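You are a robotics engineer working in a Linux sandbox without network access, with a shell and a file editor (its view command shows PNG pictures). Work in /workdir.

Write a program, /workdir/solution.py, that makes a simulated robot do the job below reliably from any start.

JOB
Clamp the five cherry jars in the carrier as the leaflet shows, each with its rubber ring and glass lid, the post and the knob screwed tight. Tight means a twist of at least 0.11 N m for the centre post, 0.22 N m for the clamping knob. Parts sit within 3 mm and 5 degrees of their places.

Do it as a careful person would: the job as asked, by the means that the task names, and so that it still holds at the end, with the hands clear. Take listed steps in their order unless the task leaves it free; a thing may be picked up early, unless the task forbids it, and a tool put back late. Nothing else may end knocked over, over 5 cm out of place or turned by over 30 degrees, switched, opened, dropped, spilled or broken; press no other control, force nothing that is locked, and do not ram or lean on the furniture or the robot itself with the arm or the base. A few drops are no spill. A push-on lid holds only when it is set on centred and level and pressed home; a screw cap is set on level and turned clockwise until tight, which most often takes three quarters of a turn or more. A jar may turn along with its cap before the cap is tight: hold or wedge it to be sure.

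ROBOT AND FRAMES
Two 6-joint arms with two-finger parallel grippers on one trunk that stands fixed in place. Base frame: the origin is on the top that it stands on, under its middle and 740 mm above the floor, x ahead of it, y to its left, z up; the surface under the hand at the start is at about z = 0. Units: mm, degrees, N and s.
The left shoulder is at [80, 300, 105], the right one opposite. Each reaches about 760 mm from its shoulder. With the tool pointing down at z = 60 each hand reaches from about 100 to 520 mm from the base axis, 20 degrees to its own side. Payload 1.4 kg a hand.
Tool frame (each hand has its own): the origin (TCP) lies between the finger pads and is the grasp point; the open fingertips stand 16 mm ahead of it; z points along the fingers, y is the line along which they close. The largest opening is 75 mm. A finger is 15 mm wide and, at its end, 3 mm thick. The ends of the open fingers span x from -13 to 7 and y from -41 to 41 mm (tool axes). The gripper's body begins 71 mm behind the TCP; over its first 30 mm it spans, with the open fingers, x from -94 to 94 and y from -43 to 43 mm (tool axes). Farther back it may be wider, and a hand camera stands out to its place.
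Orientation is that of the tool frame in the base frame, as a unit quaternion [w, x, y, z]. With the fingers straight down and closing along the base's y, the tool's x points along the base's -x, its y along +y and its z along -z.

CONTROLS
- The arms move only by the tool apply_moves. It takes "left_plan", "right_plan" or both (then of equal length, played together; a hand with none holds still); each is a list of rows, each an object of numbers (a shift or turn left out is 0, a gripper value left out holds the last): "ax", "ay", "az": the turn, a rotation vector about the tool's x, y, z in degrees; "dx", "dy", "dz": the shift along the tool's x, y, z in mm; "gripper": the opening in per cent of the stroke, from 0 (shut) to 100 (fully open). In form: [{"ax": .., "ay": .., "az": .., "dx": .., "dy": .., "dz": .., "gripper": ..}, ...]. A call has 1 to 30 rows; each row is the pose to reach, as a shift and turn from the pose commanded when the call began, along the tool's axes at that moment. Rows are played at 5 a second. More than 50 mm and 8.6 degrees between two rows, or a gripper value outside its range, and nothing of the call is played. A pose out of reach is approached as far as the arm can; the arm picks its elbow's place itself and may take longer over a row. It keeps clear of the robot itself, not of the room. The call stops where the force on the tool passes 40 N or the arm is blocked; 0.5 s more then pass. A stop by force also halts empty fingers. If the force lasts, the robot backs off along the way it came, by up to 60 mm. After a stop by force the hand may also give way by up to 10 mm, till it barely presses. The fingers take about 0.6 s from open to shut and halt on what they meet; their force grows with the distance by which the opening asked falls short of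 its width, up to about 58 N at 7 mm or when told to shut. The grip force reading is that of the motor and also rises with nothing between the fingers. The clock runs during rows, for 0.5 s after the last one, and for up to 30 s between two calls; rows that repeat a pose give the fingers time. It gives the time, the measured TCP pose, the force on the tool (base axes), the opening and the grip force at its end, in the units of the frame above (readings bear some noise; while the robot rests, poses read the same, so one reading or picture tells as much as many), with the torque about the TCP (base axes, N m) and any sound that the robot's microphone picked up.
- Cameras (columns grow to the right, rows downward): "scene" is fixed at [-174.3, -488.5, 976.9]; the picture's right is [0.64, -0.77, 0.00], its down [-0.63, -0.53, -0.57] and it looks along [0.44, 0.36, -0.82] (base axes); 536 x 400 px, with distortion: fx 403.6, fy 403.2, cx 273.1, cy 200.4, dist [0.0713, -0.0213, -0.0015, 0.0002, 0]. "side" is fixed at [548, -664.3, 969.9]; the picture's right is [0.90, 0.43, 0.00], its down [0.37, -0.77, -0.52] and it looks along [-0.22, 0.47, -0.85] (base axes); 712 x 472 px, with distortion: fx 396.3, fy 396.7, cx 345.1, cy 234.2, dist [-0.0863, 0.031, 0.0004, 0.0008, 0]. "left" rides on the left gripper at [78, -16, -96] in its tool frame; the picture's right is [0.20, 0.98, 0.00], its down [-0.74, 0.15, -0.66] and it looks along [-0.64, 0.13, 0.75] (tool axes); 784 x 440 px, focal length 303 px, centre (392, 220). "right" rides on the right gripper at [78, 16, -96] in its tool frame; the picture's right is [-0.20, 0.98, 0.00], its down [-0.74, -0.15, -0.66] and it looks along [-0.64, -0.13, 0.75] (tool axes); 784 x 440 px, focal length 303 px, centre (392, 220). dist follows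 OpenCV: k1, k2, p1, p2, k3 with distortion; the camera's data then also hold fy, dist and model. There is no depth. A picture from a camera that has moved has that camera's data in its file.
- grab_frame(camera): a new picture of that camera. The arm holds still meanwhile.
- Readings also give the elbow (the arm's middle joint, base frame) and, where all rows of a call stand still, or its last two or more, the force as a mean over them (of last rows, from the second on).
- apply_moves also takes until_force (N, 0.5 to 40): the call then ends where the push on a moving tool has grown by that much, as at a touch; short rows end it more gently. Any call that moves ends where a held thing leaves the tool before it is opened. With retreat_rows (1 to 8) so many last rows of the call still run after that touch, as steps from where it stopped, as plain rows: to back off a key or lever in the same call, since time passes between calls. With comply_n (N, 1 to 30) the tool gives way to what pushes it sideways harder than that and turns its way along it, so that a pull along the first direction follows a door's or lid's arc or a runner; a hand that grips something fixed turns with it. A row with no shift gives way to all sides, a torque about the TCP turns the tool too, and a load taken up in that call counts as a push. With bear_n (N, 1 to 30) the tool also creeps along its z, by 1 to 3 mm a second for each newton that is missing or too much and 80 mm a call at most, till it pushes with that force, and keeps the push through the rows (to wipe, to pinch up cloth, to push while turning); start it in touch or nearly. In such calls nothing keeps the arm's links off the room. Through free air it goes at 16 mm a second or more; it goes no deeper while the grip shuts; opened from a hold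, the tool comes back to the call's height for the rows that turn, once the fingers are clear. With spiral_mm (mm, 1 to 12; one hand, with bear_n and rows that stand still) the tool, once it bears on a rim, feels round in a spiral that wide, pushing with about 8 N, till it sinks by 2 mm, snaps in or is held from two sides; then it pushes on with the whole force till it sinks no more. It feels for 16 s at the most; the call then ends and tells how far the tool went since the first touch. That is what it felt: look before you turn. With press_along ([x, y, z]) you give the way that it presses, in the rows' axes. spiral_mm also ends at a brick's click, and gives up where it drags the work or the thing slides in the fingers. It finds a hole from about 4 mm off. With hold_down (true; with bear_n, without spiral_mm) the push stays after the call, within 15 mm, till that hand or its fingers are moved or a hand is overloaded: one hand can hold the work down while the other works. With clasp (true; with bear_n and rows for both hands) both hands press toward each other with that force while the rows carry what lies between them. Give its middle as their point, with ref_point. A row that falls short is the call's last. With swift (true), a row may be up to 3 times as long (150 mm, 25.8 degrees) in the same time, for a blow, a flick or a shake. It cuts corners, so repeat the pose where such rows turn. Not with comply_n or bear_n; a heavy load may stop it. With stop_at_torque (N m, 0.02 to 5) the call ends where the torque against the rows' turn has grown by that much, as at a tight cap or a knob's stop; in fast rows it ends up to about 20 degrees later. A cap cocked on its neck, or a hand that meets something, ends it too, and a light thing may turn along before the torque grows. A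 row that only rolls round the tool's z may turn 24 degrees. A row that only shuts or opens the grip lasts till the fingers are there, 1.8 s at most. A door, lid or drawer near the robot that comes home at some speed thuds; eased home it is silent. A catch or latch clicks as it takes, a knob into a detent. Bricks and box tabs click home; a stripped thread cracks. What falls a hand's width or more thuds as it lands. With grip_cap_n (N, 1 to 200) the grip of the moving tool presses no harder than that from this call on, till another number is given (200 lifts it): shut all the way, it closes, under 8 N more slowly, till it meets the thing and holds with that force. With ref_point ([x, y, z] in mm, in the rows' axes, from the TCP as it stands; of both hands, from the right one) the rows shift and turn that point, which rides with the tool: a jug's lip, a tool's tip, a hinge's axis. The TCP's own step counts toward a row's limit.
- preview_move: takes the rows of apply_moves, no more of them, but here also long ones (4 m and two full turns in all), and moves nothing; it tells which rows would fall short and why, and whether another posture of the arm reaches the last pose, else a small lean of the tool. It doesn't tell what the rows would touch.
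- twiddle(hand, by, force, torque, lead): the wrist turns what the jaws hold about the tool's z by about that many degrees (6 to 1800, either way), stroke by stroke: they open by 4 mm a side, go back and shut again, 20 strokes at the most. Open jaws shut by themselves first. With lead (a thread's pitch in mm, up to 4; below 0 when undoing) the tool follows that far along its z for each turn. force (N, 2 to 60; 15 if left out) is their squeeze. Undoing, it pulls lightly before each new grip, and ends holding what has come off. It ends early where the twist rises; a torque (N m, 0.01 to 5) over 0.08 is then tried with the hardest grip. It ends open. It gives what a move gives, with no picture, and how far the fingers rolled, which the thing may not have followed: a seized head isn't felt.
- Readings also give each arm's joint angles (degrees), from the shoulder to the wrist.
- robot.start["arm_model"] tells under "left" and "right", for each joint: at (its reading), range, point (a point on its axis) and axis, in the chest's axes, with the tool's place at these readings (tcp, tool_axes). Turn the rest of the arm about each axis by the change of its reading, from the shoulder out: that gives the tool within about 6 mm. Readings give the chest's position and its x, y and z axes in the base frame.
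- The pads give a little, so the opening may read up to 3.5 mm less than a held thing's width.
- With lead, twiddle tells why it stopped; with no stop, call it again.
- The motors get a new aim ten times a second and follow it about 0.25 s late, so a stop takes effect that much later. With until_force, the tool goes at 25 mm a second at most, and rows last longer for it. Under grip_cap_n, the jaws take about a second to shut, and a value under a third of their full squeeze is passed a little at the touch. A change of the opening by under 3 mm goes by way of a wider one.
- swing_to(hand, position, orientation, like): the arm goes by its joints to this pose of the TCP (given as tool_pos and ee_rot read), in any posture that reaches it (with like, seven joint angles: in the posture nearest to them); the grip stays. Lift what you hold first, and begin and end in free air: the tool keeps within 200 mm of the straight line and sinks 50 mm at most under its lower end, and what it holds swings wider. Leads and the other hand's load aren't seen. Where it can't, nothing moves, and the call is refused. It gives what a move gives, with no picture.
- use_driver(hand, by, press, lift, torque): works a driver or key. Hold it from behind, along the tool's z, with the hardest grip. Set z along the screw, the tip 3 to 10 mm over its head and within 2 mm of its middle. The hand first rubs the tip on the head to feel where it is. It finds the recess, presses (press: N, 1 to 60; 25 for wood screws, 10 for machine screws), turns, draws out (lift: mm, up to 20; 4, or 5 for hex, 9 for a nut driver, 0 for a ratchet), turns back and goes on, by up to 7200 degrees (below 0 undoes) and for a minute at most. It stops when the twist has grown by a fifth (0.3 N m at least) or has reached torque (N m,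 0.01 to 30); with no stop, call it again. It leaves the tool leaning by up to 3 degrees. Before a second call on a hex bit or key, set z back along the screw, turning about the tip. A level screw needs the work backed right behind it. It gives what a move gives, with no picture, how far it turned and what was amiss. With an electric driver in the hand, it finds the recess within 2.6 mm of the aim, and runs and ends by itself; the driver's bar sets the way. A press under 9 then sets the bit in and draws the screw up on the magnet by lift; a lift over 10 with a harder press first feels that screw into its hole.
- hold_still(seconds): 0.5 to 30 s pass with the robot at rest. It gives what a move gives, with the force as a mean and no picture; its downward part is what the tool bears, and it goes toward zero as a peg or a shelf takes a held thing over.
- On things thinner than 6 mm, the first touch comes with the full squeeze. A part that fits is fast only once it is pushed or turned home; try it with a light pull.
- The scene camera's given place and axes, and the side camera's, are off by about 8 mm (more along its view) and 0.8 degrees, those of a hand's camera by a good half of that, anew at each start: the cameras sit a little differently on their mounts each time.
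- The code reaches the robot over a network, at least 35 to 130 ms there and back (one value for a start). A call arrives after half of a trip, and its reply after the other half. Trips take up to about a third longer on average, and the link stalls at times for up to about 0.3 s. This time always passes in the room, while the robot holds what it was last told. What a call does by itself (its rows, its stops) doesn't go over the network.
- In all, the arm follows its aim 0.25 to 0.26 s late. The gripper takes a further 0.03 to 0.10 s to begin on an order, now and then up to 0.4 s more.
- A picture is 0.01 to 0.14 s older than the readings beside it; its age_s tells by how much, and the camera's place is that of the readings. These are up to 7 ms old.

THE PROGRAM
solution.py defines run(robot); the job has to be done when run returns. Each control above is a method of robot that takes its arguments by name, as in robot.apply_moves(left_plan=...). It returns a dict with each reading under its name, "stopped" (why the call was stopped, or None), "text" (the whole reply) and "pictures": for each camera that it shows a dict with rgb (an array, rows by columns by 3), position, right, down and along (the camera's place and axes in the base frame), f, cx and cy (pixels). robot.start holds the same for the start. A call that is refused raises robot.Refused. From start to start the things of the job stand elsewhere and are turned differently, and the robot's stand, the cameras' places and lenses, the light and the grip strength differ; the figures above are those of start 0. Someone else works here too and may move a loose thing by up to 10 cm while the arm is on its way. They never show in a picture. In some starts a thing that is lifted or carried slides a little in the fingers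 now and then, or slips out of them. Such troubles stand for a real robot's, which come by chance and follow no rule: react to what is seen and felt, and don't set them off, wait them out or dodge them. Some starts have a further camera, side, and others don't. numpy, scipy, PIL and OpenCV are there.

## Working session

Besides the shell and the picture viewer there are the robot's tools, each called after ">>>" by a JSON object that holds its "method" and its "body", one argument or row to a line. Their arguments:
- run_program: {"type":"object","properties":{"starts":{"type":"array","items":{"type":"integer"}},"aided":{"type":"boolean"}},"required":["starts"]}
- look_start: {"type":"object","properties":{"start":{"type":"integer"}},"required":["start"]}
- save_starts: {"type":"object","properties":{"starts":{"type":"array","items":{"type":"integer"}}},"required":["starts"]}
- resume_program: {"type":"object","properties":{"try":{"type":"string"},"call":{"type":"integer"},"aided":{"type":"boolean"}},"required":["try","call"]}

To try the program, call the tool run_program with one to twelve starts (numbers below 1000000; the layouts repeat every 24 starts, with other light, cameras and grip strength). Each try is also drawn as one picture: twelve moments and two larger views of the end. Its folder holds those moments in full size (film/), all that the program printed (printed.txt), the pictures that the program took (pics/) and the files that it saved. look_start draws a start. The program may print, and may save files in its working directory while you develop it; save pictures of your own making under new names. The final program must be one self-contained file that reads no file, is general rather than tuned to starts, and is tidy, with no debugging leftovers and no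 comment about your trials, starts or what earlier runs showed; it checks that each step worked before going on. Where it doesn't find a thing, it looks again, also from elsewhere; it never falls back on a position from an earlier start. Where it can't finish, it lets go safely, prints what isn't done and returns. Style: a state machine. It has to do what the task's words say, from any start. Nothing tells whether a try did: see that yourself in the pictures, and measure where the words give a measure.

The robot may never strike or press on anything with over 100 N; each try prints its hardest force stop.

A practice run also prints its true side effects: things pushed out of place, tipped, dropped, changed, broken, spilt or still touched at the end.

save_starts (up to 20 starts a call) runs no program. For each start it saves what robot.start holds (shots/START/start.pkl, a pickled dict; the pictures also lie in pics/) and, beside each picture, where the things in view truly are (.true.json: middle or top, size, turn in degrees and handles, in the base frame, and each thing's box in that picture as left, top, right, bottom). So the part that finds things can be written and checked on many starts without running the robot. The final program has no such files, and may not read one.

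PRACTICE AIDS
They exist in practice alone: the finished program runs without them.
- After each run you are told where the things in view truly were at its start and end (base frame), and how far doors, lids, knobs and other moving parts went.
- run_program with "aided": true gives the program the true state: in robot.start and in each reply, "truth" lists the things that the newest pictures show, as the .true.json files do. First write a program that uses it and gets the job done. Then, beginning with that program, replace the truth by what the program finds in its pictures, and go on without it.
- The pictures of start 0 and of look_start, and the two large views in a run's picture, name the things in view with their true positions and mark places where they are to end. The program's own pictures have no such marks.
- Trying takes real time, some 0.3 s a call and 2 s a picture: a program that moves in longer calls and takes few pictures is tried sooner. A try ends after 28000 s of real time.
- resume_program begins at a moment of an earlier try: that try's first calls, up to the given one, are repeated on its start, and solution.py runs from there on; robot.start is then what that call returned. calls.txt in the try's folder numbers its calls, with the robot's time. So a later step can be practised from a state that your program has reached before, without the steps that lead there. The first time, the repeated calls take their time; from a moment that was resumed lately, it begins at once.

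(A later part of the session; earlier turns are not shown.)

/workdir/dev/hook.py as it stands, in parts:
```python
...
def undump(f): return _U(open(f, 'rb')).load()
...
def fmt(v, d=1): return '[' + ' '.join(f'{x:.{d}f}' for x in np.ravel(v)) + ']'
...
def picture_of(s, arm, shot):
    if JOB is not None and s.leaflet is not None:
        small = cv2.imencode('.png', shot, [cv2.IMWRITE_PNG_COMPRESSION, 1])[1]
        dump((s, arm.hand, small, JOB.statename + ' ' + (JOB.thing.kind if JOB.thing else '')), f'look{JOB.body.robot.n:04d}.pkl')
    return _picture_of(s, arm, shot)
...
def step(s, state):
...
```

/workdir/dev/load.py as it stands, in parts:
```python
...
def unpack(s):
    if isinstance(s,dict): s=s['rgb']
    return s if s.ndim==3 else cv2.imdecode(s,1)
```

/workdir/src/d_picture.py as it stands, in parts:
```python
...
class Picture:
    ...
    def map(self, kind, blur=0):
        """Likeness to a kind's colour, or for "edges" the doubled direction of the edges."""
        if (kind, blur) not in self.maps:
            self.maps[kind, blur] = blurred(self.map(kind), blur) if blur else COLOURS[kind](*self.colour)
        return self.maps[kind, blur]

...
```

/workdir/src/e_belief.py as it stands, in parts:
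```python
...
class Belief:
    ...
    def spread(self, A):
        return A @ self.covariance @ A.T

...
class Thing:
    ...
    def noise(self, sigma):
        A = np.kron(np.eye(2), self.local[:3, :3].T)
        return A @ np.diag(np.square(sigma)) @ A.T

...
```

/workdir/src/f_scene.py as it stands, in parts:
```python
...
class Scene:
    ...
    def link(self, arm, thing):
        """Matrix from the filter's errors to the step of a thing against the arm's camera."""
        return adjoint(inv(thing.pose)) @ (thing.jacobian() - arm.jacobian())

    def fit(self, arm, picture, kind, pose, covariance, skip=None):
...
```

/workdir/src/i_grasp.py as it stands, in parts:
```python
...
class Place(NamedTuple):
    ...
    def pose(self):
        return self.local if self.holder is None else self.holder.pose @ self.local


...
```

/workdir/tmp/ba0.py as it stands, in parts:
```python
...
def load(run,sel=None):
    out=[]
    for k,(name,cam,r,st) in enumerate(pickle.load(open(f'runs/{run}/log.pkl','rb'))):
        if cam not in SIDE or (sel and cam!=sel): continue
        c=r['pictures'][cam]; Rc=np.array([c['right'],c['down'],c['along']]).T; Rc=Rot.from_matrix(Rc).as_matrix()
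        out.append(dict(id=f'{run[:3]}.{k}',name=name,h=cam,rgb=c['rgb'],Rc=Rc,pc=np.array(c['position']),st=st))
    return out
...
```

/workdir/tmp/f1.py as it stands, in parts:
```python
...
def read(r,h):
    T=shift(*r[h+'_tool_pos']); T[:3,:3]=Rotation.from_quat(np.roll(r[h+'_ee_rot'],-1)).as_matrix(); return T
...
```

```bash
cd /workdir && cat > dev/tr.py <<'EOF'
import sys,glob,re
run=glob.glob(f'/workdir/runs/{sys.argv[1]}*')[0]; lo,hi=map(int,sys.argv[2].split('-')); on=False
for l in open(run+'/trace.txt'):
    m=re.match(r'\s*(\d+) ',l)
    if m: on=lo<=int(m[1])<=hi
    if on: print(re.sub(r' +',' ',re.sub(r'stopped in row|; the commanded pose.*| cpu=\d+|stop_at_torque','',l.rstrip()))[:170])
EOF
python dev/tr.py 019_start33 168-225
```

```text
 168 LOOK seen rel[202.5 -324.5 14.9] tilt 0.3 yaw -145 j inhand[0.8 0.1 -1.0 0.0 0.3 0.0]
168 CARRY jar t=350
 169 30r rel[100.5 -169.4 105.8] tilt 0.9 yaw 66 F[0 0 -2] Tz 0.02 gap 55.0/35
 170 22r rel[19.1 -70.1 84.5] tilt 0.2 yaw -39 F[1 -1 -1] Tz 0.02 gap 55.0/34
 171 LOOK seen rel[19.6 -70.5 84.3] tilt 0.3 yaw -39 cljjrjj inhand[0.8 0.1 -1.0 0.0 0.3 0.0]
 172 11r rel[2.1 -0.3 38.3] tilt 0.6 yaw -79 F[-0 2 -3] Tz 0.03 gap 55.0/35
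 173 LOOK UNSEEN rel[2.4 -0.9 38.6] tilt 0.7 yaw -79 clljjkjlP inhand[0.8 0.1 -1.0 0.0 0.3 0.0]
 174 6r rel[-0.6 1.2 20.6] tilt 0.4 yaw -80 F[0 -0 -1] Tz 0.04 gap 55.0/35
 175 LOOK UNSEEN rel[-0.2 1.2 20.7] tilt 0.4 yaw -79 clljjkjlP inhand[0.8 0.1 -1.0 0.0 0.3 0.0]
175 SEAT jar t=369
 176 4r rel[0.1 0.2 16.3] tilt 0.1 yaw -79 F[0 0 -2] Tz -0.03 gap 55.0/35
 177 4r rel[0.1 -0.5 10.1] tilt 0.1 yaw -79 F[2 -0 -1] Tz -0.01 gap 55.0/35
 178 LOOK UNSEEN rel[0.1 0.2 9.9] tilt 0.0 yaw -79 clljjkjlP inhand[0.8 0.1 -1.0 0.0 0.3 0.0]
 179 5r rel[0.3 -0.9 0.6] tilt 0.1 yaw -79 F[-0 -1 4] Tz -0.03 gap 55.0/35
 180 LOOK seen rel[5.7 7.9 -5.0] tilt 3.4 yaw -79 clljjkjjlP inhand[-5.6 -0.8 5.0 -0.9 -3.2 0.0]
 181 3r rel[5.7 7.9 -5.0] tilt 3.4 yaw -79 F[-0 -0 5] Tz -0.04 gap 55.0/35
181 RELEASE jar t=376
 182 2r rel[5.5 7.7 -4.8] tilt 3.2 yaw -80 F[0 1 1] Tz -0.01 gap 66.0/0
 183 8r rel[5.5 7.7 -4.8] tilt 3.2 yaw -80 F[-0 1 -1] Tz 0.01 gap 66.0/0
183 CHECK jar t=380
 184 LOOK seen rel[3.5 7.7 -1.5] tilt 7.5 yaw -79 clljjkjjlP
OFFSET True [8.4 -1.5 7.5 0.0] [271 89 46]y-168t0
184 CHOOSE t=380
184 APPROACH jar left at [267 84 6] pitch 10 -> [274 89 8] t=380
 185 LOOK seen hand[2.1 -0.6 48.2 0.2 2.8 0.0] clljjkjjlP
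 186 3r hand[0.6 -0.1 63.0 0.1 0.1 -0.1] F[-0 1 -2] Tz 0.00 gap 75.0/0
 187 LOOK seen hand[1.2 0.4 63.0 0.0 -0.0 0.1] clljjkjjlP
187 GRASP jar t=382
 188 8r hand[-0.8 0.6 20.6 0.1 -0.1 -0.0] F[-0 -0 1] Tz -0.02 gap 75.0/0
 189 LOOK seen hand[-0.9 1.2 20.9 0.2 0.1 0.1] clljjkjjlP
 190 5r hand[0.5 -0.5 -0.0 0.2 -0.4 0.0] F[0 0 2] Tz 0.02 gap 75.0/0
 191 LOOK seen hand[0.6 -0.1 0.2 0.2 -0.3 0.1] clljjkjjlP
 192 2r hand[0.9 0.6 0.1 0.3 -0.2 0.2] F[-2 2 1] Tz 0.02 gap 55.0/38
 193 5r rel[4.1 7.9 20.9] tilt 7.5 yaw -79 F[-1 -0 -4] Tz 0.04 gap 55.0/39
 194 LOOK seen rel[8.0 15.7 19.3] tilt 17.0 yaw -78 clljjkjjlP inhand[-0.9 0.1 3.1 -0.8 -9.7 0.1]
194 CARRY jar t=391
 195 LOOK seen rel[8.0 15.8 19.3] tilt 17.1 yaw -78 clljkjjlP inhand[-0.9 0.2 3.1 -0.8 -9.7 0.1]
 196 29r rel[2.0 3.0 37.5] tilt 0.9 yaw -79 F[0 -1 -3] Tz -0.02 gap 55.0/39
 197 LOOK seen rel[2.7 4.0 36.8] tilt 0.9 yaw -79 clljjkjjlP inhand[-0.9 0.2 3.1 -0.8 -9.7 0.1]
 198 5r rel[0.5 0.2 21.8] tilt 0.5 yaw -79 F[0 -0 -2] Tz -0.02 gap 55.0/39
 199 LOOK seen rel[0.5 0.4 22.2] tilt 0.5 yaw -79 clljjkjjlP inhand[-0.9 0.2 3.1 -0.8 -9.8 0.1]
199 SEAT jar t=401
 200 4r rel[-1.9 0.1 15.7] tilt 0.3 yaw -79 F[1 -1 -1] Tz 0.00 gap 55.0/39
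 201 3r rel[-0.3 -1.5 14.9] tilt 0.4 yaw -79 F[1 -2 -2] Tz 0.02 gap 55.0/39
 202 4r rel[1.1 -0.4 11.9] tilt 0.3 yaw -79 F[1 -2 -1] Tz 0.00 gap 55.0/39
 203 LOOK seen rel[0.9 -2.1 11.8] tilt 0.3 yaw -79 clljkjjlP inhand[-0.9 0.2 3.1 -0.8 -9.8 0.1]
 204 6r rel[-1.2 -2.8 4.7] tilt 1.1 yaw -79 F[-8 1 13] Tz -0.16 gap 55.0/39
 205 LOOK seen rel[-1.1 -1.3 5.7] tilt 1.1 yaw -79 ljjjP inhand[-0.9 0.2 3.1 -0.8 -9.8 0.1]
 206 6r rel[-0.3 2.6 16.4] tilt 1.0 yaw -79 F[-0 0 -4] Tz 0.02 gap 55.0/39
 207 4r rel[0.7 1.4 15.8] tilt 0.6 yaw -79 F[1 -2 -2] Tz 0.00 gap 55.0/39
 208 3r rel[0.3 0.2 15.8] tilt 0.1 yaw -79 F[1 -1 -3] Tz -0.02 gap 55.0/38
 209 4r rel[0.2 -1.0 11.6] tilt 0.1 yaw -79 F[-0 -0 -2] Tz 0.00 gap 55.0/39
 210 LOOK seen rel[0.6 -0.8 11.0] tilt 0.1 yaw -79 clljkjjlP inhand[-0.9 0.2 3.1 -0.8 -9.8 0.1]
 211 6r rel[-1.7 -4.2 5.5] tilt 1.8 yaw -80 F[-7 -3 15] Tz -0.01 gap 55.0/39
 212 LOOK seen rel[-2.0 -3.3 6.7] tilt 2.0 yaw -80 clljkjjlP inhand[-0.9 0.2 3.1 -0.8 -9.8 0.1]
 213 6r rel[-1.1 2.2 16.4] tilt 1.2 yaw -79 F[-0 -1 -4] Tz 0.01 gap 55.0/39
 214 4r rel[0.4 2.3 16.7] tilt 0.9 yaw -79 F[0 0 -2] Tz 0.01 gap 55.0/39
 215 3r rel[0.8 -0.6 16.0] tilt 0.3 yaw -79 F[0 -1 -2] Tz -0.02 gap 55.0/39
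 216 4r rel[0.6 -0.6 10.7] tilt 0.2 yaw -79 F[-1 0 -1] Tz -0.01 gap 55.0/39
 217 LOOK seen rel[0.9 -1.7 10.2] tilt 0.4 yaw -79 clljkjjlP inhand[-0.9 0.2 3.1 -0.8 -9.8 0.1]
 218 5r rel[-1.7 -4.3 5.5] tilt 1.8 yaw -79 F[-7 -2 15] Tz -0.03 gap 55.0/39
 219 LOOK seen rel[-1.7 -2.7 6.5] tilt 1.9 yaw -80 clljkjjlP inhand[-0.8 0.2 3.1 -0.8 -9.7 0.1]
 220 6r rel[0.5 2.7 16.9] tilt 1.0 yaw -79 F[-1 -0 -4] Tz 0.02 gap 55.0/39
 221 4r rel[0.8 0.2 15.9] tilt 0.6 yaw -79 F[-0 -0 -3] Tz 0.01 gap 55.0/39
 222 4r rel[0.4 -0.4 10.6] tilt 0.5 yaw -79 F[-0 0 -2] Tz 0.02 gap 55.0/39
 223 LOOK seen rel[0.7 -1.0 9.8] tilt 0.6 yaw -79 clljkjjlP inhand[-0.8 0.2 3.1 -0.8 -9.7 0.1]
 224 5r rel[-2.0 -5.0 5.7] tilt 1.8 yaw -80 F[-8 -2 16] Tz -0.04 gap 55.0/39
 225 LOOK seen rel[-2.1 -3.7 6.8] tilt 1.8 yaw -80 clljkjjlP inhand[-0.8 0.2 3.1 -0.8 -9.7 0.1]
```

```bash
cd /workdir && python dev/tr.py 019_start24 186-206; python dev/show.py 019_start33 176-200 1 "(120,0,660,330)"
```

```text
 186 LOOK seen rel[-75.0 245.7 15.9] tilt 0.7 yaw -10 crjrrP inhand[-0.3 0.0 -1.0 -0.2 -0.4 0.3]
186 CARRY jar t=372
 187 20r rel[16.3 78.7 74.9] tilt 0.3 yaw 71 F[-3 2 -3] Tz -0.02 gap 55.1/35
 188 LOOK seen rel[17.4 79.2 74.9] tilt 0.6 yaw 71 crjrrjjr inhand[-0.2 0.1 -1.1 -0.1 -0.4 0.3]
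 189 6r rel[-0.8 1.8 38.6] tilt 0.7 yaw 72 F[-2 2 -3] Tz -0.03 gap 55.1/35
 190 LOOK seen rel[-0.3 2.3 38.1] tilt 0.9 yaw 72 cjrrjP inhand[-0.2 0.1 -1.1 -0.1 -0.4 0.3]
 191 5r rel[-0.2 -0.7 18.3] tilt 0.5 yaw 72 F[3 -3 -2] Tz 0.01 gap 55.1/35
 192 LOOK seen rel[0.5 -0.4 17.5] tilt 0.6 yaw 72 crjrJjP inhand[-0.2 0.1 -1.1 -0.1 -0.4 0.3]
192 SEAT jar t=381
 193 3r rel[0.2 0.5 16.1] tilt 0.1 yaw 72 F[2 -3 -1] Tz 0.01 gap 55.1/35
 194 4r rel[-0.2 -0.9 11.3] tilt 0.2 yaw 72 F[2 -2 -3] Tz 0.01 gap 55.1/35
 195 LOOK seen rel[0.3 -0.8 11.5] tilt 0.2 yaw 72 crjrJjP inhand[-0.2 0.1 -1.2 -0.1 -0.4 0.3]
 196 6r rel[-0.8 -0.4 0.9] tilt 0.5 yaw 72 F[4 -3 3] Tz 0.01 gap 55.1/35
 197 LOOK seen rel[6.2 6.9 -3.1] tilt 5.1 yaw 72 crjrjP inhand[-5.3 0.4 3.4 1.0 -5.5 0.3]
 198 3r rel[6.9 7.3 -3.3] tilt 5.1 yaw 72 F[-1 0 -1] Tz 0.01 gap 55.1/35
198 RELEASE jar t=388
 199 2r rel[6.3 6.8 -3.2] tilt 5.1 yaw 72 F[-0 -0 -0] Tz 0.02 gap 66.2/0
 200 8r rel[6.3 6.8 -3.2] tilt 5.1 yaw 72 F[-2 3 -1] Tz 0.03 gap 66.2/0
200 CHECK jar t=392
 201 LOOK seen rel[5.3 13.4 -1.3] tilt 15.5 yaw 76 crjrrJjP
OFFSET True [14.4 -1.3 15.5 0.0] [366 -38 46]y-148t0
201 CHOOSE t=392
 202 20r rel[-66.0 0.0 -8.0] tilt 0.0 yaw 0 F[1 1 3] Tz -0.01 gap 66.2/0
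202 APPROACH jar right at [374 -22 7] pitch 0 -> [371 -36 8] t=397
 203 15r hand[40.5 -75.7 96.7 1.4 -3.9 -14.7] F[-0 -0 1] Tz -0.03 gap 75.1/0
 204 LOOK seen hand[40.6 -79.2 96.3 -5.5 -0.8 -14.6] crjkrrP
 205 5r hand[-0.6 1.0 61.4 -0.2 0.1 -0.4] F[-1 1 1] Tz 0.02 gap 75.1/0
 206 LOOK seen hand[-2.0 -2.6 65.6 -1.7 2.6 8.3] crjrrjrP
206 CHOOSE t=403
206 APPROACH jar right at [382 -11 8] pitch 10 -> [371 -36 8] t=403
['0178', '0180', '0184', '0185', '0187', '0189', '0191', '0194', '0195', '0197', '0199']
```

```bash
cd /workdir && python dev/show.py 019_start33 168,178,180,184 1.5 "(130,0,660,330)"
```

```text
['0168', '0178', '0180', '0184']
```

View /workdir/tmp/a.png

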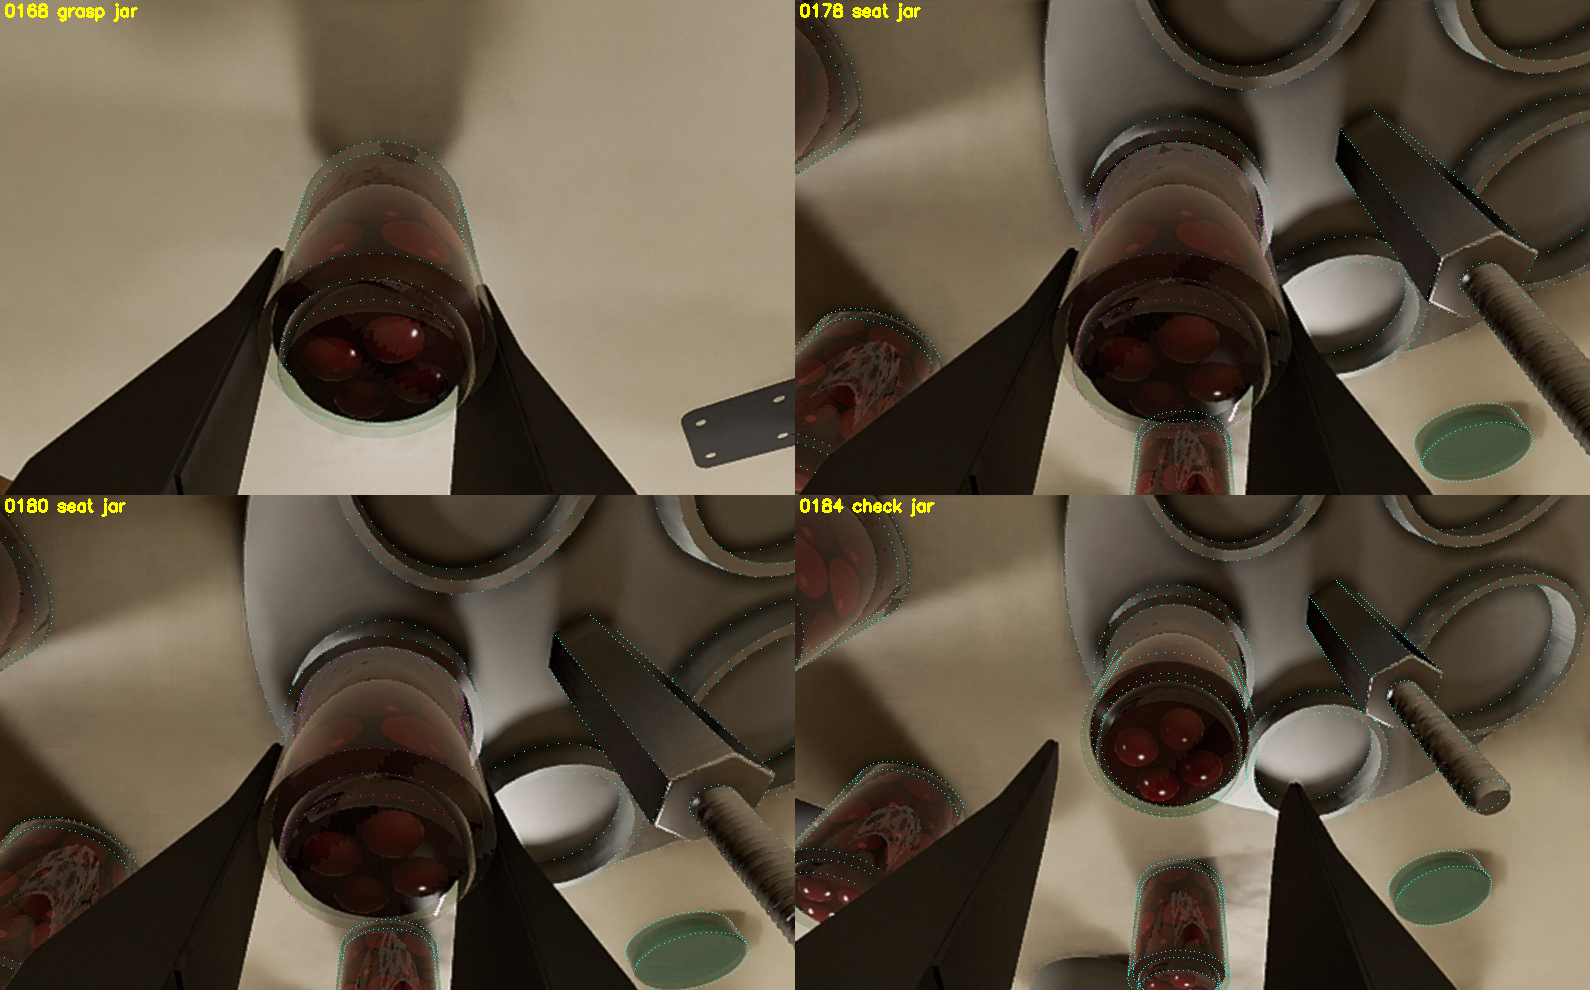

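```bash
cd /workdir && cat > tmp/h1.py <<'EOF'
exec(open('dev/load.py').read())
import re
def sc_(f): return f'e{f.edge:.2f} c{f.colour:.2f} a{f.agreement:.2f} s{f.surprise:.1f}'+('*' if f.good else ' ')
for run,lo,hi in [('019_start33',166,181),('019_start33',724,820),('019_start24',160,198),('019_start27',150,310)]:
  for f in sorted(glob.glob(f'runs/{run}/look*.pkl')):
    n=int(f[-8:-4])
    if not lo<=n<=hi: continue
    sc,h,s,tag=undump(f)[:4]; arm=sc.arms[h]; t=arm.held
    if t is None or t.kind!='jar': continue
    pic=sc.picture_of(arm,unpack(s))
    cov=sc.belief.spread(sc.link(arm,t))
    a=sc.fit(arm,pic,t.kind,t.pose,cov,t); b=sc.fit(arm,pic,t.kind,t.pose,cov+t.noise([4,.5,4,2,8,2]),t)
    print(run[-2:],n,tag[:5],sc_(a),'|',sc_(b),fmt(t.local[:3,:3]@b.step[:3]),fmt(t.local[:3,:3]@b.step[3:]))
EOF
timeout 500 python tmp/h1.py
```

```text
33 168 grasp e0.80 c0.11 a0.64 s0.4* | e0.55 c0.17 a0.30 s3.3  [-10.5 0.1 8.6] [-0.9 -3.1 0.0]
33 171 carry e0.75 c0.10 a0.62 s0.2* | e0.63 c0.19 a0.40 s1.0* [-1.2 -0.3 3.0] [0.2 0.5 -0.0]
33 173 carry e0.63 c0.01 a0.49 s0.4  | e0.45 c0.14 a0.29 s3.8  [-11.9 0.3 8.8] [-0.8 -4.2 0.0]
33 175 carry e0.63 c0.02 a0.54 s0.4  | e0.47 c0.10 a0.32 s4.2  [-13.8 -0.4 8.5] [-0.8 -5.3 0.0]
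33 178 seat  e0.59 c0.01 a0.50 s0.3  | e0.44 c0.15 a0.25 s3.5  [-11.0 -0.1 8.2] [0.2 -4.2 -0.0]
33 180 seat  e0.60 c0.01 a0.51 s0.3  | e0.51 c0.20 a0.30 s3.1  [-10.5 -0.1 6.0] [0.3 -4.8 -0.0]
33 724 grasp e0.68 c0.23 a0.60 s0.7* | e0.53 c0.25 a0.40 s2.7* [-7.9 0.8 5.0] [-1.2 -1.9 -0.0]
33 726 carry e0.68 c0.19 a0.60 s0.7* | e0.54 c0.26 a0.37 s1.7* [-1.0 0.2 5.7] [-0.4 6.1 -0.0]
33 728 carry e0.66 c0.10 a0.53 s0.3* | e0.56 c0.15 a0.29 s4.0  [-13.5 0.6 -3.4] [-1.5 -10.8 -0.0]
33 730 carry e0.65 c0.06 a0.53 s0.2  | e0.56 c0.13 a0.29 s4.6  [-16.6 0.3 6.9] [-0.6 -8.4 -0.0]
33 734 seat  e0.66 c0.05 a0.51 s0.4  | e0.60 c0.13 a0.26 s5.4  [-19.0 -0.1 3.4] [0.4 -18.6 0.0]
33 736 seat  e0.69 c0.00 a0.46 s0.6  | e0.68 c0.07 a0.26 s2.6  [-9.4 0.2 2.7] [0.4 -5.4 0.0]
33 752 grasp e0.64 c0.21 a0.49 s1.1* | e0.62 c0.22 a0.40 s0.3* [-1.0 -0.1 0.2] [-0.1 0.1 -0.0]
33 755 carry e0.86 c0.15 a0.59 s1.0* | e0.75 c0.30 a0.36 s0.6* [-0.6 0.2 1.8] [-0.3 0.5 -0.0]
33 757 carry e0.71 c0.10 a0.55 s0.5* | e0.58 c0.18 a0.36 s4.9  [-17.3 0.1 4.7] [0.8 -16.5 0.0]
33 759 carry e0.71 c0.05 a0.54 s0.4  | e0.53 c0.18 a0.29 s4.0  [-12.6 0.3 9.0] [-0.7 -4.5 -0.0]
33 762 seat  e0.70 c0.04 a0.53 s0.6  | e0.61 c0.12 a0.33 s2.9* [-10.7 0.2 3.8] [-0.4 -5.6 -0.0]
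33 764 seat  e0.67 c0.15 a0.33 s0.5* | e0.55 c0.09 a0.29 s2.3  [-6.6 0.1 -1.5] [0.9 -11.7 0.1]
33 780 grasp e0.73 c0.22 a0.63 s1.7* | e0.73 c0.22 a0.64 s0.9* [-1.2 0.5 0.3] [-0.5 -0.4 0.1]
33 782 carry e0.80 c0.15 a0.61 s0.4* | e0.70 c0.31 a0.40 s0.8* [-0.4 0.1 3.0] [0.4 0.8 -0.1]
33 784 carry e0.73 c0.10 a0.53 s0.4* | e0.73 c0.10 a0.53 s0.2  [-0.2 0.1 0.0] [-0.1 -0.2 0.0]
33 786 carry e0.72 c0.11 a0.53 s0.4* | e0.66 c0.22 a0.35 s1.1* [-1.0 -0.1 4.1] [0.5 0.6 -0.1]
33 789 seat  e0.73 c0.11 a0.54 s0.2* | e0.73 c0.10 a0.54 s0.1* [-0.1 0.1 0.0] [-0.0 -0.1 0.0]
33 791 seat  e0.72 c0.11 a0.50 s0.3* | e0.67 c0.23 a0.39 s0.7* [1.5 -0.0 2.1] [0.2 1.8 -0.0]
33 806 grasp e0.77 c0.15 a0.55 s1.4* | e0.77 c0.14 a0.57 s0.5* [-1.3 0.2 -0.4] [-0.0 -0.2 -0.0]
33 808 carry e0.84 c0.08 a0.57 s0.5  | e0.84 c0.07 a0.59 s0.1  [-0.2 0.1 -0.1] [0.0 -0.2 0.0]
33 810 carry e0.78 c0.05 a0.49 s0.6  | e0.59 c0.20 a0.32 s5.3  [-18.4 0.5 8.1] [-0.7 -10.6 -0.0]
33 812 carry e0.73 c0.03 a0.52 s0.6  | e0.62 c0.04 a0.32 s4.0  [-13.8 -0.3 3.1] [0.1 -15.2 0.0]
33 815 seat  e0.67 c0.02 a0.51 s0.6  | e0.56 c0.17 a0.24 s3.4  [-11.8 -0.2 6.0] [0.9 -5.8 0.0]
33 817 seat  e0.71 c0.00 a0.47 s0.7  | e0.69 c0.12 a0.31 s2.4* [-8.1 0.2 4.0] [-0.7 -3.6 -0.0]
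24 161 carry e0.49 c0.07 a0.31 s0.5  | e0.80 c0.21 a0.62 s1.3* [-1.6 0.2 4.5] [-0.3 -2.0 -0.0]
24 163 carry e0.81 c0.15 a0.74 s0.2* | e0.81 c0.15 a0.74 s0.1* [0.0 0.1 -0.0] [0.0 -0.0 0.0]
24 165 carry e0.78 c0.11 a0.66 s0.7* | e0.67 c0.13 a0.31 s4.1  [-14.5 -0.2 5.9] [0.7 -7.9 0.0]
24 169 seat  e0.78 c0.10 a0.58 s0.4* | e0.77 c0.10 a0.59 s0.4* [-0.1 -0.2 0.0] [0.2 -0.1 0.0]
24 171 seat  e0.81 c0.09 a0.61 s0.1  | e0.82 c0.10 a0.60 s0.2  [0.5 0.0 -0.2] [-0.1 0.3 -0.0]
24 186 grasp e0.75 c0.19 a0.68 s0.9* | e0.74 c0.19 a0.66 s0.5* [-0.6 0.3 -0.3] [-0.3 -0.1 -0.0]
24 188 carry e0.77 c0.17 a0.67 s0.7* | e0.64 c0.23 a0.48 s0.8* [-1.1 -0.1 3.0] [0.2 0.7 0.0]
24 190 carry e0.79 c0.20 a0.67 s0.4* | e0.68 c0.28 a0.41 s1.0* [-1.0 0.2 3.4] [-0.2 1.2 -0.0]
24 192 carry e0.80 c0.15 a0.67 s0.2* | e0.67 c0.26 a0.40 s0.9* [-0.9 0.2 3.1] [-0.3 1.2 -0.0]
24 195 seat  e0.79 c0.15 a0.66 s0.3* | e0.67 c0.18 a0.37 s2.7* [-8.4 -0.7 3.0] [1.2 -4.8 0.0]
24 197 seat  e0.79 c0.09 a0.59 s0.3  | e0.68 c0.17 a0.39 s2.2* [-6.4 -0.6 3.1] [0.7 -3.3 0.0]
27 182 grasp e0.53 c0.17 a0.46 s1.0* | e0.47 c0.19 a0.34 s0.8* [0.1 -0.4 0.9] [0.6 0.9 -0.1]
27 184 carry e0.67 c0.11 a0.48 s0.4* | e0.49 c0.12 a0.38 s2.4* [-5.4 -0.9 4.2] [0.8 0.8 -0.1]
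27 186 carry e0.66 c0.11 a0.45 s0.2* | e0.48 c0.18 a0.37 s2.4* [-6.0 -0.7 5.0] [0.3 -1.9 -0.0]
27 188 carry e0.62 c0.09 a0.43 s0.4  | e0.43 c0.11 a0.31 s1.7  [-5.2 -0.3 3.6] [-0.5 0.5 0.1]
27 191 seat  e0.57 c0.09 a0.43 s0.4  | e0.41 c0.18 a0.31 s2.6  [-7.1 -0.6 5.8] [-0.4 -2.4 0.1]
27 193 seat  e0.55 c0.06 a0.41 s0.3  | e0.38 c0.24 a0.31 s3.2  [-9.4 -0.1 7.3] [-2.0 -3.2 0.3]
27 221 grasp e0.73 c0.20 a0.67 s2.9* | e0.26 c0.24 a0.27 s3.3  [-12.0 -0.0 0.4] [1.1 -12.5 0.2]
27 223 carry e0.71 c0.18 a0.57 s0.9* | e0.61 c0.19 a0.38 s2.6* [-8.9 -0.3 3.4] [-1.4 -5.2 -0.3]
27 225 carry e0.74 c0.19 a0.61 s0.6* | e0.70 c0.25 a0.31 s2.3* [-8.6 -0.1 1.8] [-0.3 -6.0 -0.1]
27 227 carry e0.73 c0.20 a0.62 s0.3* | e0.68 c0.25 a0.35 s2.4* [-8.6 -0.3 1.5] [-0.1 -5.9 -0.0]
27 231 seat  e0.74 c0.15 a0.58 s0.3* | e0.69 c0.24 a0.34 s2.6* [-9.1 -0.4 2.2] [0.1 -6.2 0.0]
27 233 seat  e0.70 c0.18 a0.58 s0.2* | e0.70 c0.38 a0.37 s2.6* [-9.1 -0.4 1.9] [-0.0 -6.9 -0.0]
27 249 grasp e0.44 c0.15 a0.31 s2.4  | e0.43 c0.18 a0.26 s2.9  [3.5 -0.6 8.4] [1.6 11.8 -0.0]
27 251 carry e0.48 c0.20 a0.29 s3.9  | e0.52 c0.35 a0.43 s4.3  [15.7 0.3 -0.2] [0.4 15.9 -0.0]
27 253 carry e0.43 c0.09 a0.31 s3.9  | e0.56 c0.19 a0.36 s3.1* [11.0 0.1 0.1] [1.3 12.6 -0.0]
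27 255 carry e0.60 c0.14 a0.36 s0.7* | e0.58 c0.18 a0.42 s1.7* [5.1 0.1 -4.0] [-0.9 2.0 0.2]
27 259 seat  e0.58 c0.13 a0.35 s0.3* | e0.53 c0.21 a0.33 s1.2* [3.2 0.3 -1.4] [-1.0 2.2 0.2]
27 261 seat  e0.40 c0.12 a0.15 s0.4  | e0.32 c0.23 a0.29 s3.6  [10.7 0.9 1.7] [-1.8 10.1 0.4]
27 266 seat  e0.38 c0.13 a0.16 s0.2  | e0.28 c0.21 a0.25 s1.5  [0.0 -0.2 3.2] [-0.5 -9.6 0.1]
27 268 seat  e0.41 c0.11 a0.14 s0.5  | e0.44 c0.17 a0.31 s1.7  [4.5 -0.5 -2.3] [-0.5 2.7 0.1]
27 273 seat  e0.42 c0.12 a0.14 s0.3  | e0.34 c0.21 a0.24 s1.0  [2.3 0.1 -1.4] [-0.9 -3.8 0.2]
27 275 seat  e0.38 c0.14 a0.20 s0.4  | e0.43 c0.20 a0.31 s3.7  [10.1 0.9 -0.8] [0.1 17.3 -0.0]
27 280 seat  e0.38 c0.15 a0.23 s0.7  | e0.43 c0.21 a0.33 s3.7  [10.4 -0.8 -2.3] [0.7 16.1 -0.2]
27 282 seat  e0.38 c0.12 a0.22 s0.5  | e0.33 c0.13 a0.25 s3.4  [10.2 0.3 -0.7] [2.1 15.2 -0.6]
27 287 seat  e0.34 c0.15 a0.22 s0.8  | e0.44 c0.18 a0.35 s3.8  [11.8 0.3 -2.5] [1.4 17.3 -0.4]
27 289 seat  e0.39 c0.15 a0.21 s0.5  | e0.38 c0.16 a0.27 s3.5  [10.7 0.2 -1.8] [1.8 15.7 -0.5]
27 306 grasp e0.70 c0.23 a0.59 s1.6* | e0.56 c0.19 a0.40 s1.2* [-1.2 -0.3 1.1] [-2.0 1.1 -0.7]
27 308 recov e0.77 c0.21 a0.61 s0.2* | e0.76 c0.20 a0.62 s0.0* [-0.0 -0.0 -0.0] [-0.0 0.1 -0.0]
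27 310 recov e0.74 c0.21 a0.64 s0.2* | e0.70 c0.22 a0.59 s0.3* [-0.1 0.1 0.3] [-0.4 0.2 -0.2]
```

```bash
cd /workdir && python dev/tr.py 019_start27 240-262; python dev/tr.py 019_start24 152-163; python dev/show.py 019_start27 246,249,253,261 1.5 "(130,0,660,330)"
```

```text
 240 LOOK seen hand[55.7 65.1 98.7 1.6 -1.1 16.5] crljkrrrrjP
 241 5r hand[0.4 0.9 63.5 -0.1 0.0 0.1] F[0 -1 1] Tz 0.02 gap 75.0/0
 242 LOOK seen hand[-0.4 -1.6 61.8 2.3 4.3 -8.6] crljJJwkrrjP
242 GRASP jar t=486
 243 9r hand[-0.2 -1.5 18.8 -0.2 0.1 -0.9] F[2 -1 1] Tz -0.03 gap 75.0/0
 244 LOOK seen hand[-1.9 -1.0 14.6 -3.9 -1.8 -4.1] crlJwkrrjP
 245 7r hand[0.0 -0.7 0.4 -0.3 -0.4 -0.0] F[-0 1 -0] Tz 0.02 gap 75.0/0
 246 LOOK seen hand[0.5 -0.7 0.5 -0.4 -0.4 0.0] crwkrrjP
 247 2r hand[0.5 -0.8 0.5 -0.4 -0.4 0.2] F[-0 1 1] Tz -0.03 gap 55.3/34
 248 5r rel[115.3 59.7 16.5] tilt 15.0 yaw -33 F[0 -1 -4] Tz 0.01 gap 55.3/35
 249 LOOK UNSEEN rel[115.0 60.0 15.6] tilt 14.9 yaw -33 cjkrrrlP inhand[1.0 0.1 0.3 0.1 0.5 0.2]
249 CARRY jar t=496
 250 20r rel[64.1 43.0 51.1] tilt 0.7 yaw 3 F[-2 3 -4] Tz -0.03 gap 55.3/34
 251 LOOK UNSEEN rel[64.9 41.1 50.8] tilt 1.0 yaw 3 cljkrrrlsP inhand[1.0 0.1 0.3 0.1 0.5 0.2]
 252 14r rel[1.2 2.2 39.8] tilt 0.7 yaw 65 F[0 0 -2] Tz -0.01 gap 55.3/34
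 253 LOOK seen rel[-8.5 1.1 39.3] tilt 11.8 yaw 65 crlwkrrrjP inhand[0.7 1.4 1.8 1.4 13.1 0.2]
 254 14r rel[-3.1 -1.2 20.9] tilt 0.9 yaw 65 F[-1 4 -4] Tz -0.01 gap 55.3/34
 255 LOOK seen rel[-3.8 -2.1 20.7] tilt 0.8 yaw 65 crlwkrrjP inhand[0.7 1.4 1.6 1.4 13.0 0.2]
255 SEAT jar t=509
 256 4r rel[-0.8 0.7 15.7] tilt 0.2 yaw 65 F[1 -1 -1] Tz 0.00 gap 55.3/34
 257 3r rel[-0.3 0.3 15.4] tilt 0.3 yaw 65 F[2 -1 -1] Tz -0.01 gap 55.3/34
 258 4r rel[0.3 -0.1 11.9] tilt 0.1 yaw 65 F[2 -2 4] Tz 0.03 gap 55.3/34
 259 LOOK seen rel[-0.4 0.3 12.0] tilt 0.1 yaw 65 crlwkrrjP inhand[0.7 1.4 1.5 1.4 13.0 0.2]
 260 6r rel[7.8 3.3 5.3] tilt 1.5 yaw 65 F[1 3 12] Tz -0.01 gap 55.1/33
 261 LOOK UNSEEN rel[10.5 3.0 6.6] tilt 1.8 yaw 65 rwkrrP inhand[0.7 1.4 1.5 1.4 13.0 0.2]
 262 7r rel[-5.9 -4.1 16.0] tilt 1.3 yaw 65 F[1 -1 -2] Tz 0.01 gap 55.1/33
 152 8r hand[0.7 0.5 21.5 0.3 -0.4 0.1] F[-0 -0 2] Tz -0.02 gap 75.1/0
 153 LOOK seen hand[1.4 1.0 21.7 0.4 -0.4 0.1] jjrjr
 154 5r hand[-0.2 0.3 0.5 -0.1 0.1 0.4] F[-0 -1 1] Tz -0.02 gap 75.1/0
 155 LOOK seen hand[0.2 0.4 0.5 0.1 -0.0 0.4] jjrjr
 156 2r hand[-0.3 -0.1 0.3 0.1 0.1 0.3] F[-1 -1 1] Tz 0.03 gap 55.1/35
 157 5r rel[-346.9 -186.6 15.1] tilt 0.2 yaw 134 F[0 -0 -3] Tz -0.01 gap 55.1/35
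 158 LOOK seen rel[-347.0 -186.6 14.6] tilt 0.4 yaw 134 jjrjr inhand[0.4 0.1 -0.1 0.1 -0.1 0.3]
158 CARRY jar t=321
 159 30r rel[-121.9 -121.0 106.3] tilt 0.8 yaw -18 F[1 -0 -1] Tz 0.04 gap 55.1/35
 160 15r rel[-46.7 -67.7 76.9] tilt 0.3 yaw -89 F[-2 3 -3] Tz 0.03 gap 55.1/34
 161 LOOK seen rel[-46.0 -67.0 72.5] tilt 2.1 yaw -89 ckjlwlsP inhand[0.6 0.0 4.4 -0.1 -2.1 0.3]
 162 14r rel[2.3 -2.0 39.1] tilt 0.4 yaw -137 F[-1 3 -4] Tz 0.03 gap 55.1/35
 163 LOOK seen rel[3.3 -2.5 39.2] tilt 0.5 yaw -137 cjwlllP inhand[0.6 0.1 4.4 -0.1 -2.1 0.3]
['0246', '0249', '0253', '0261']
```

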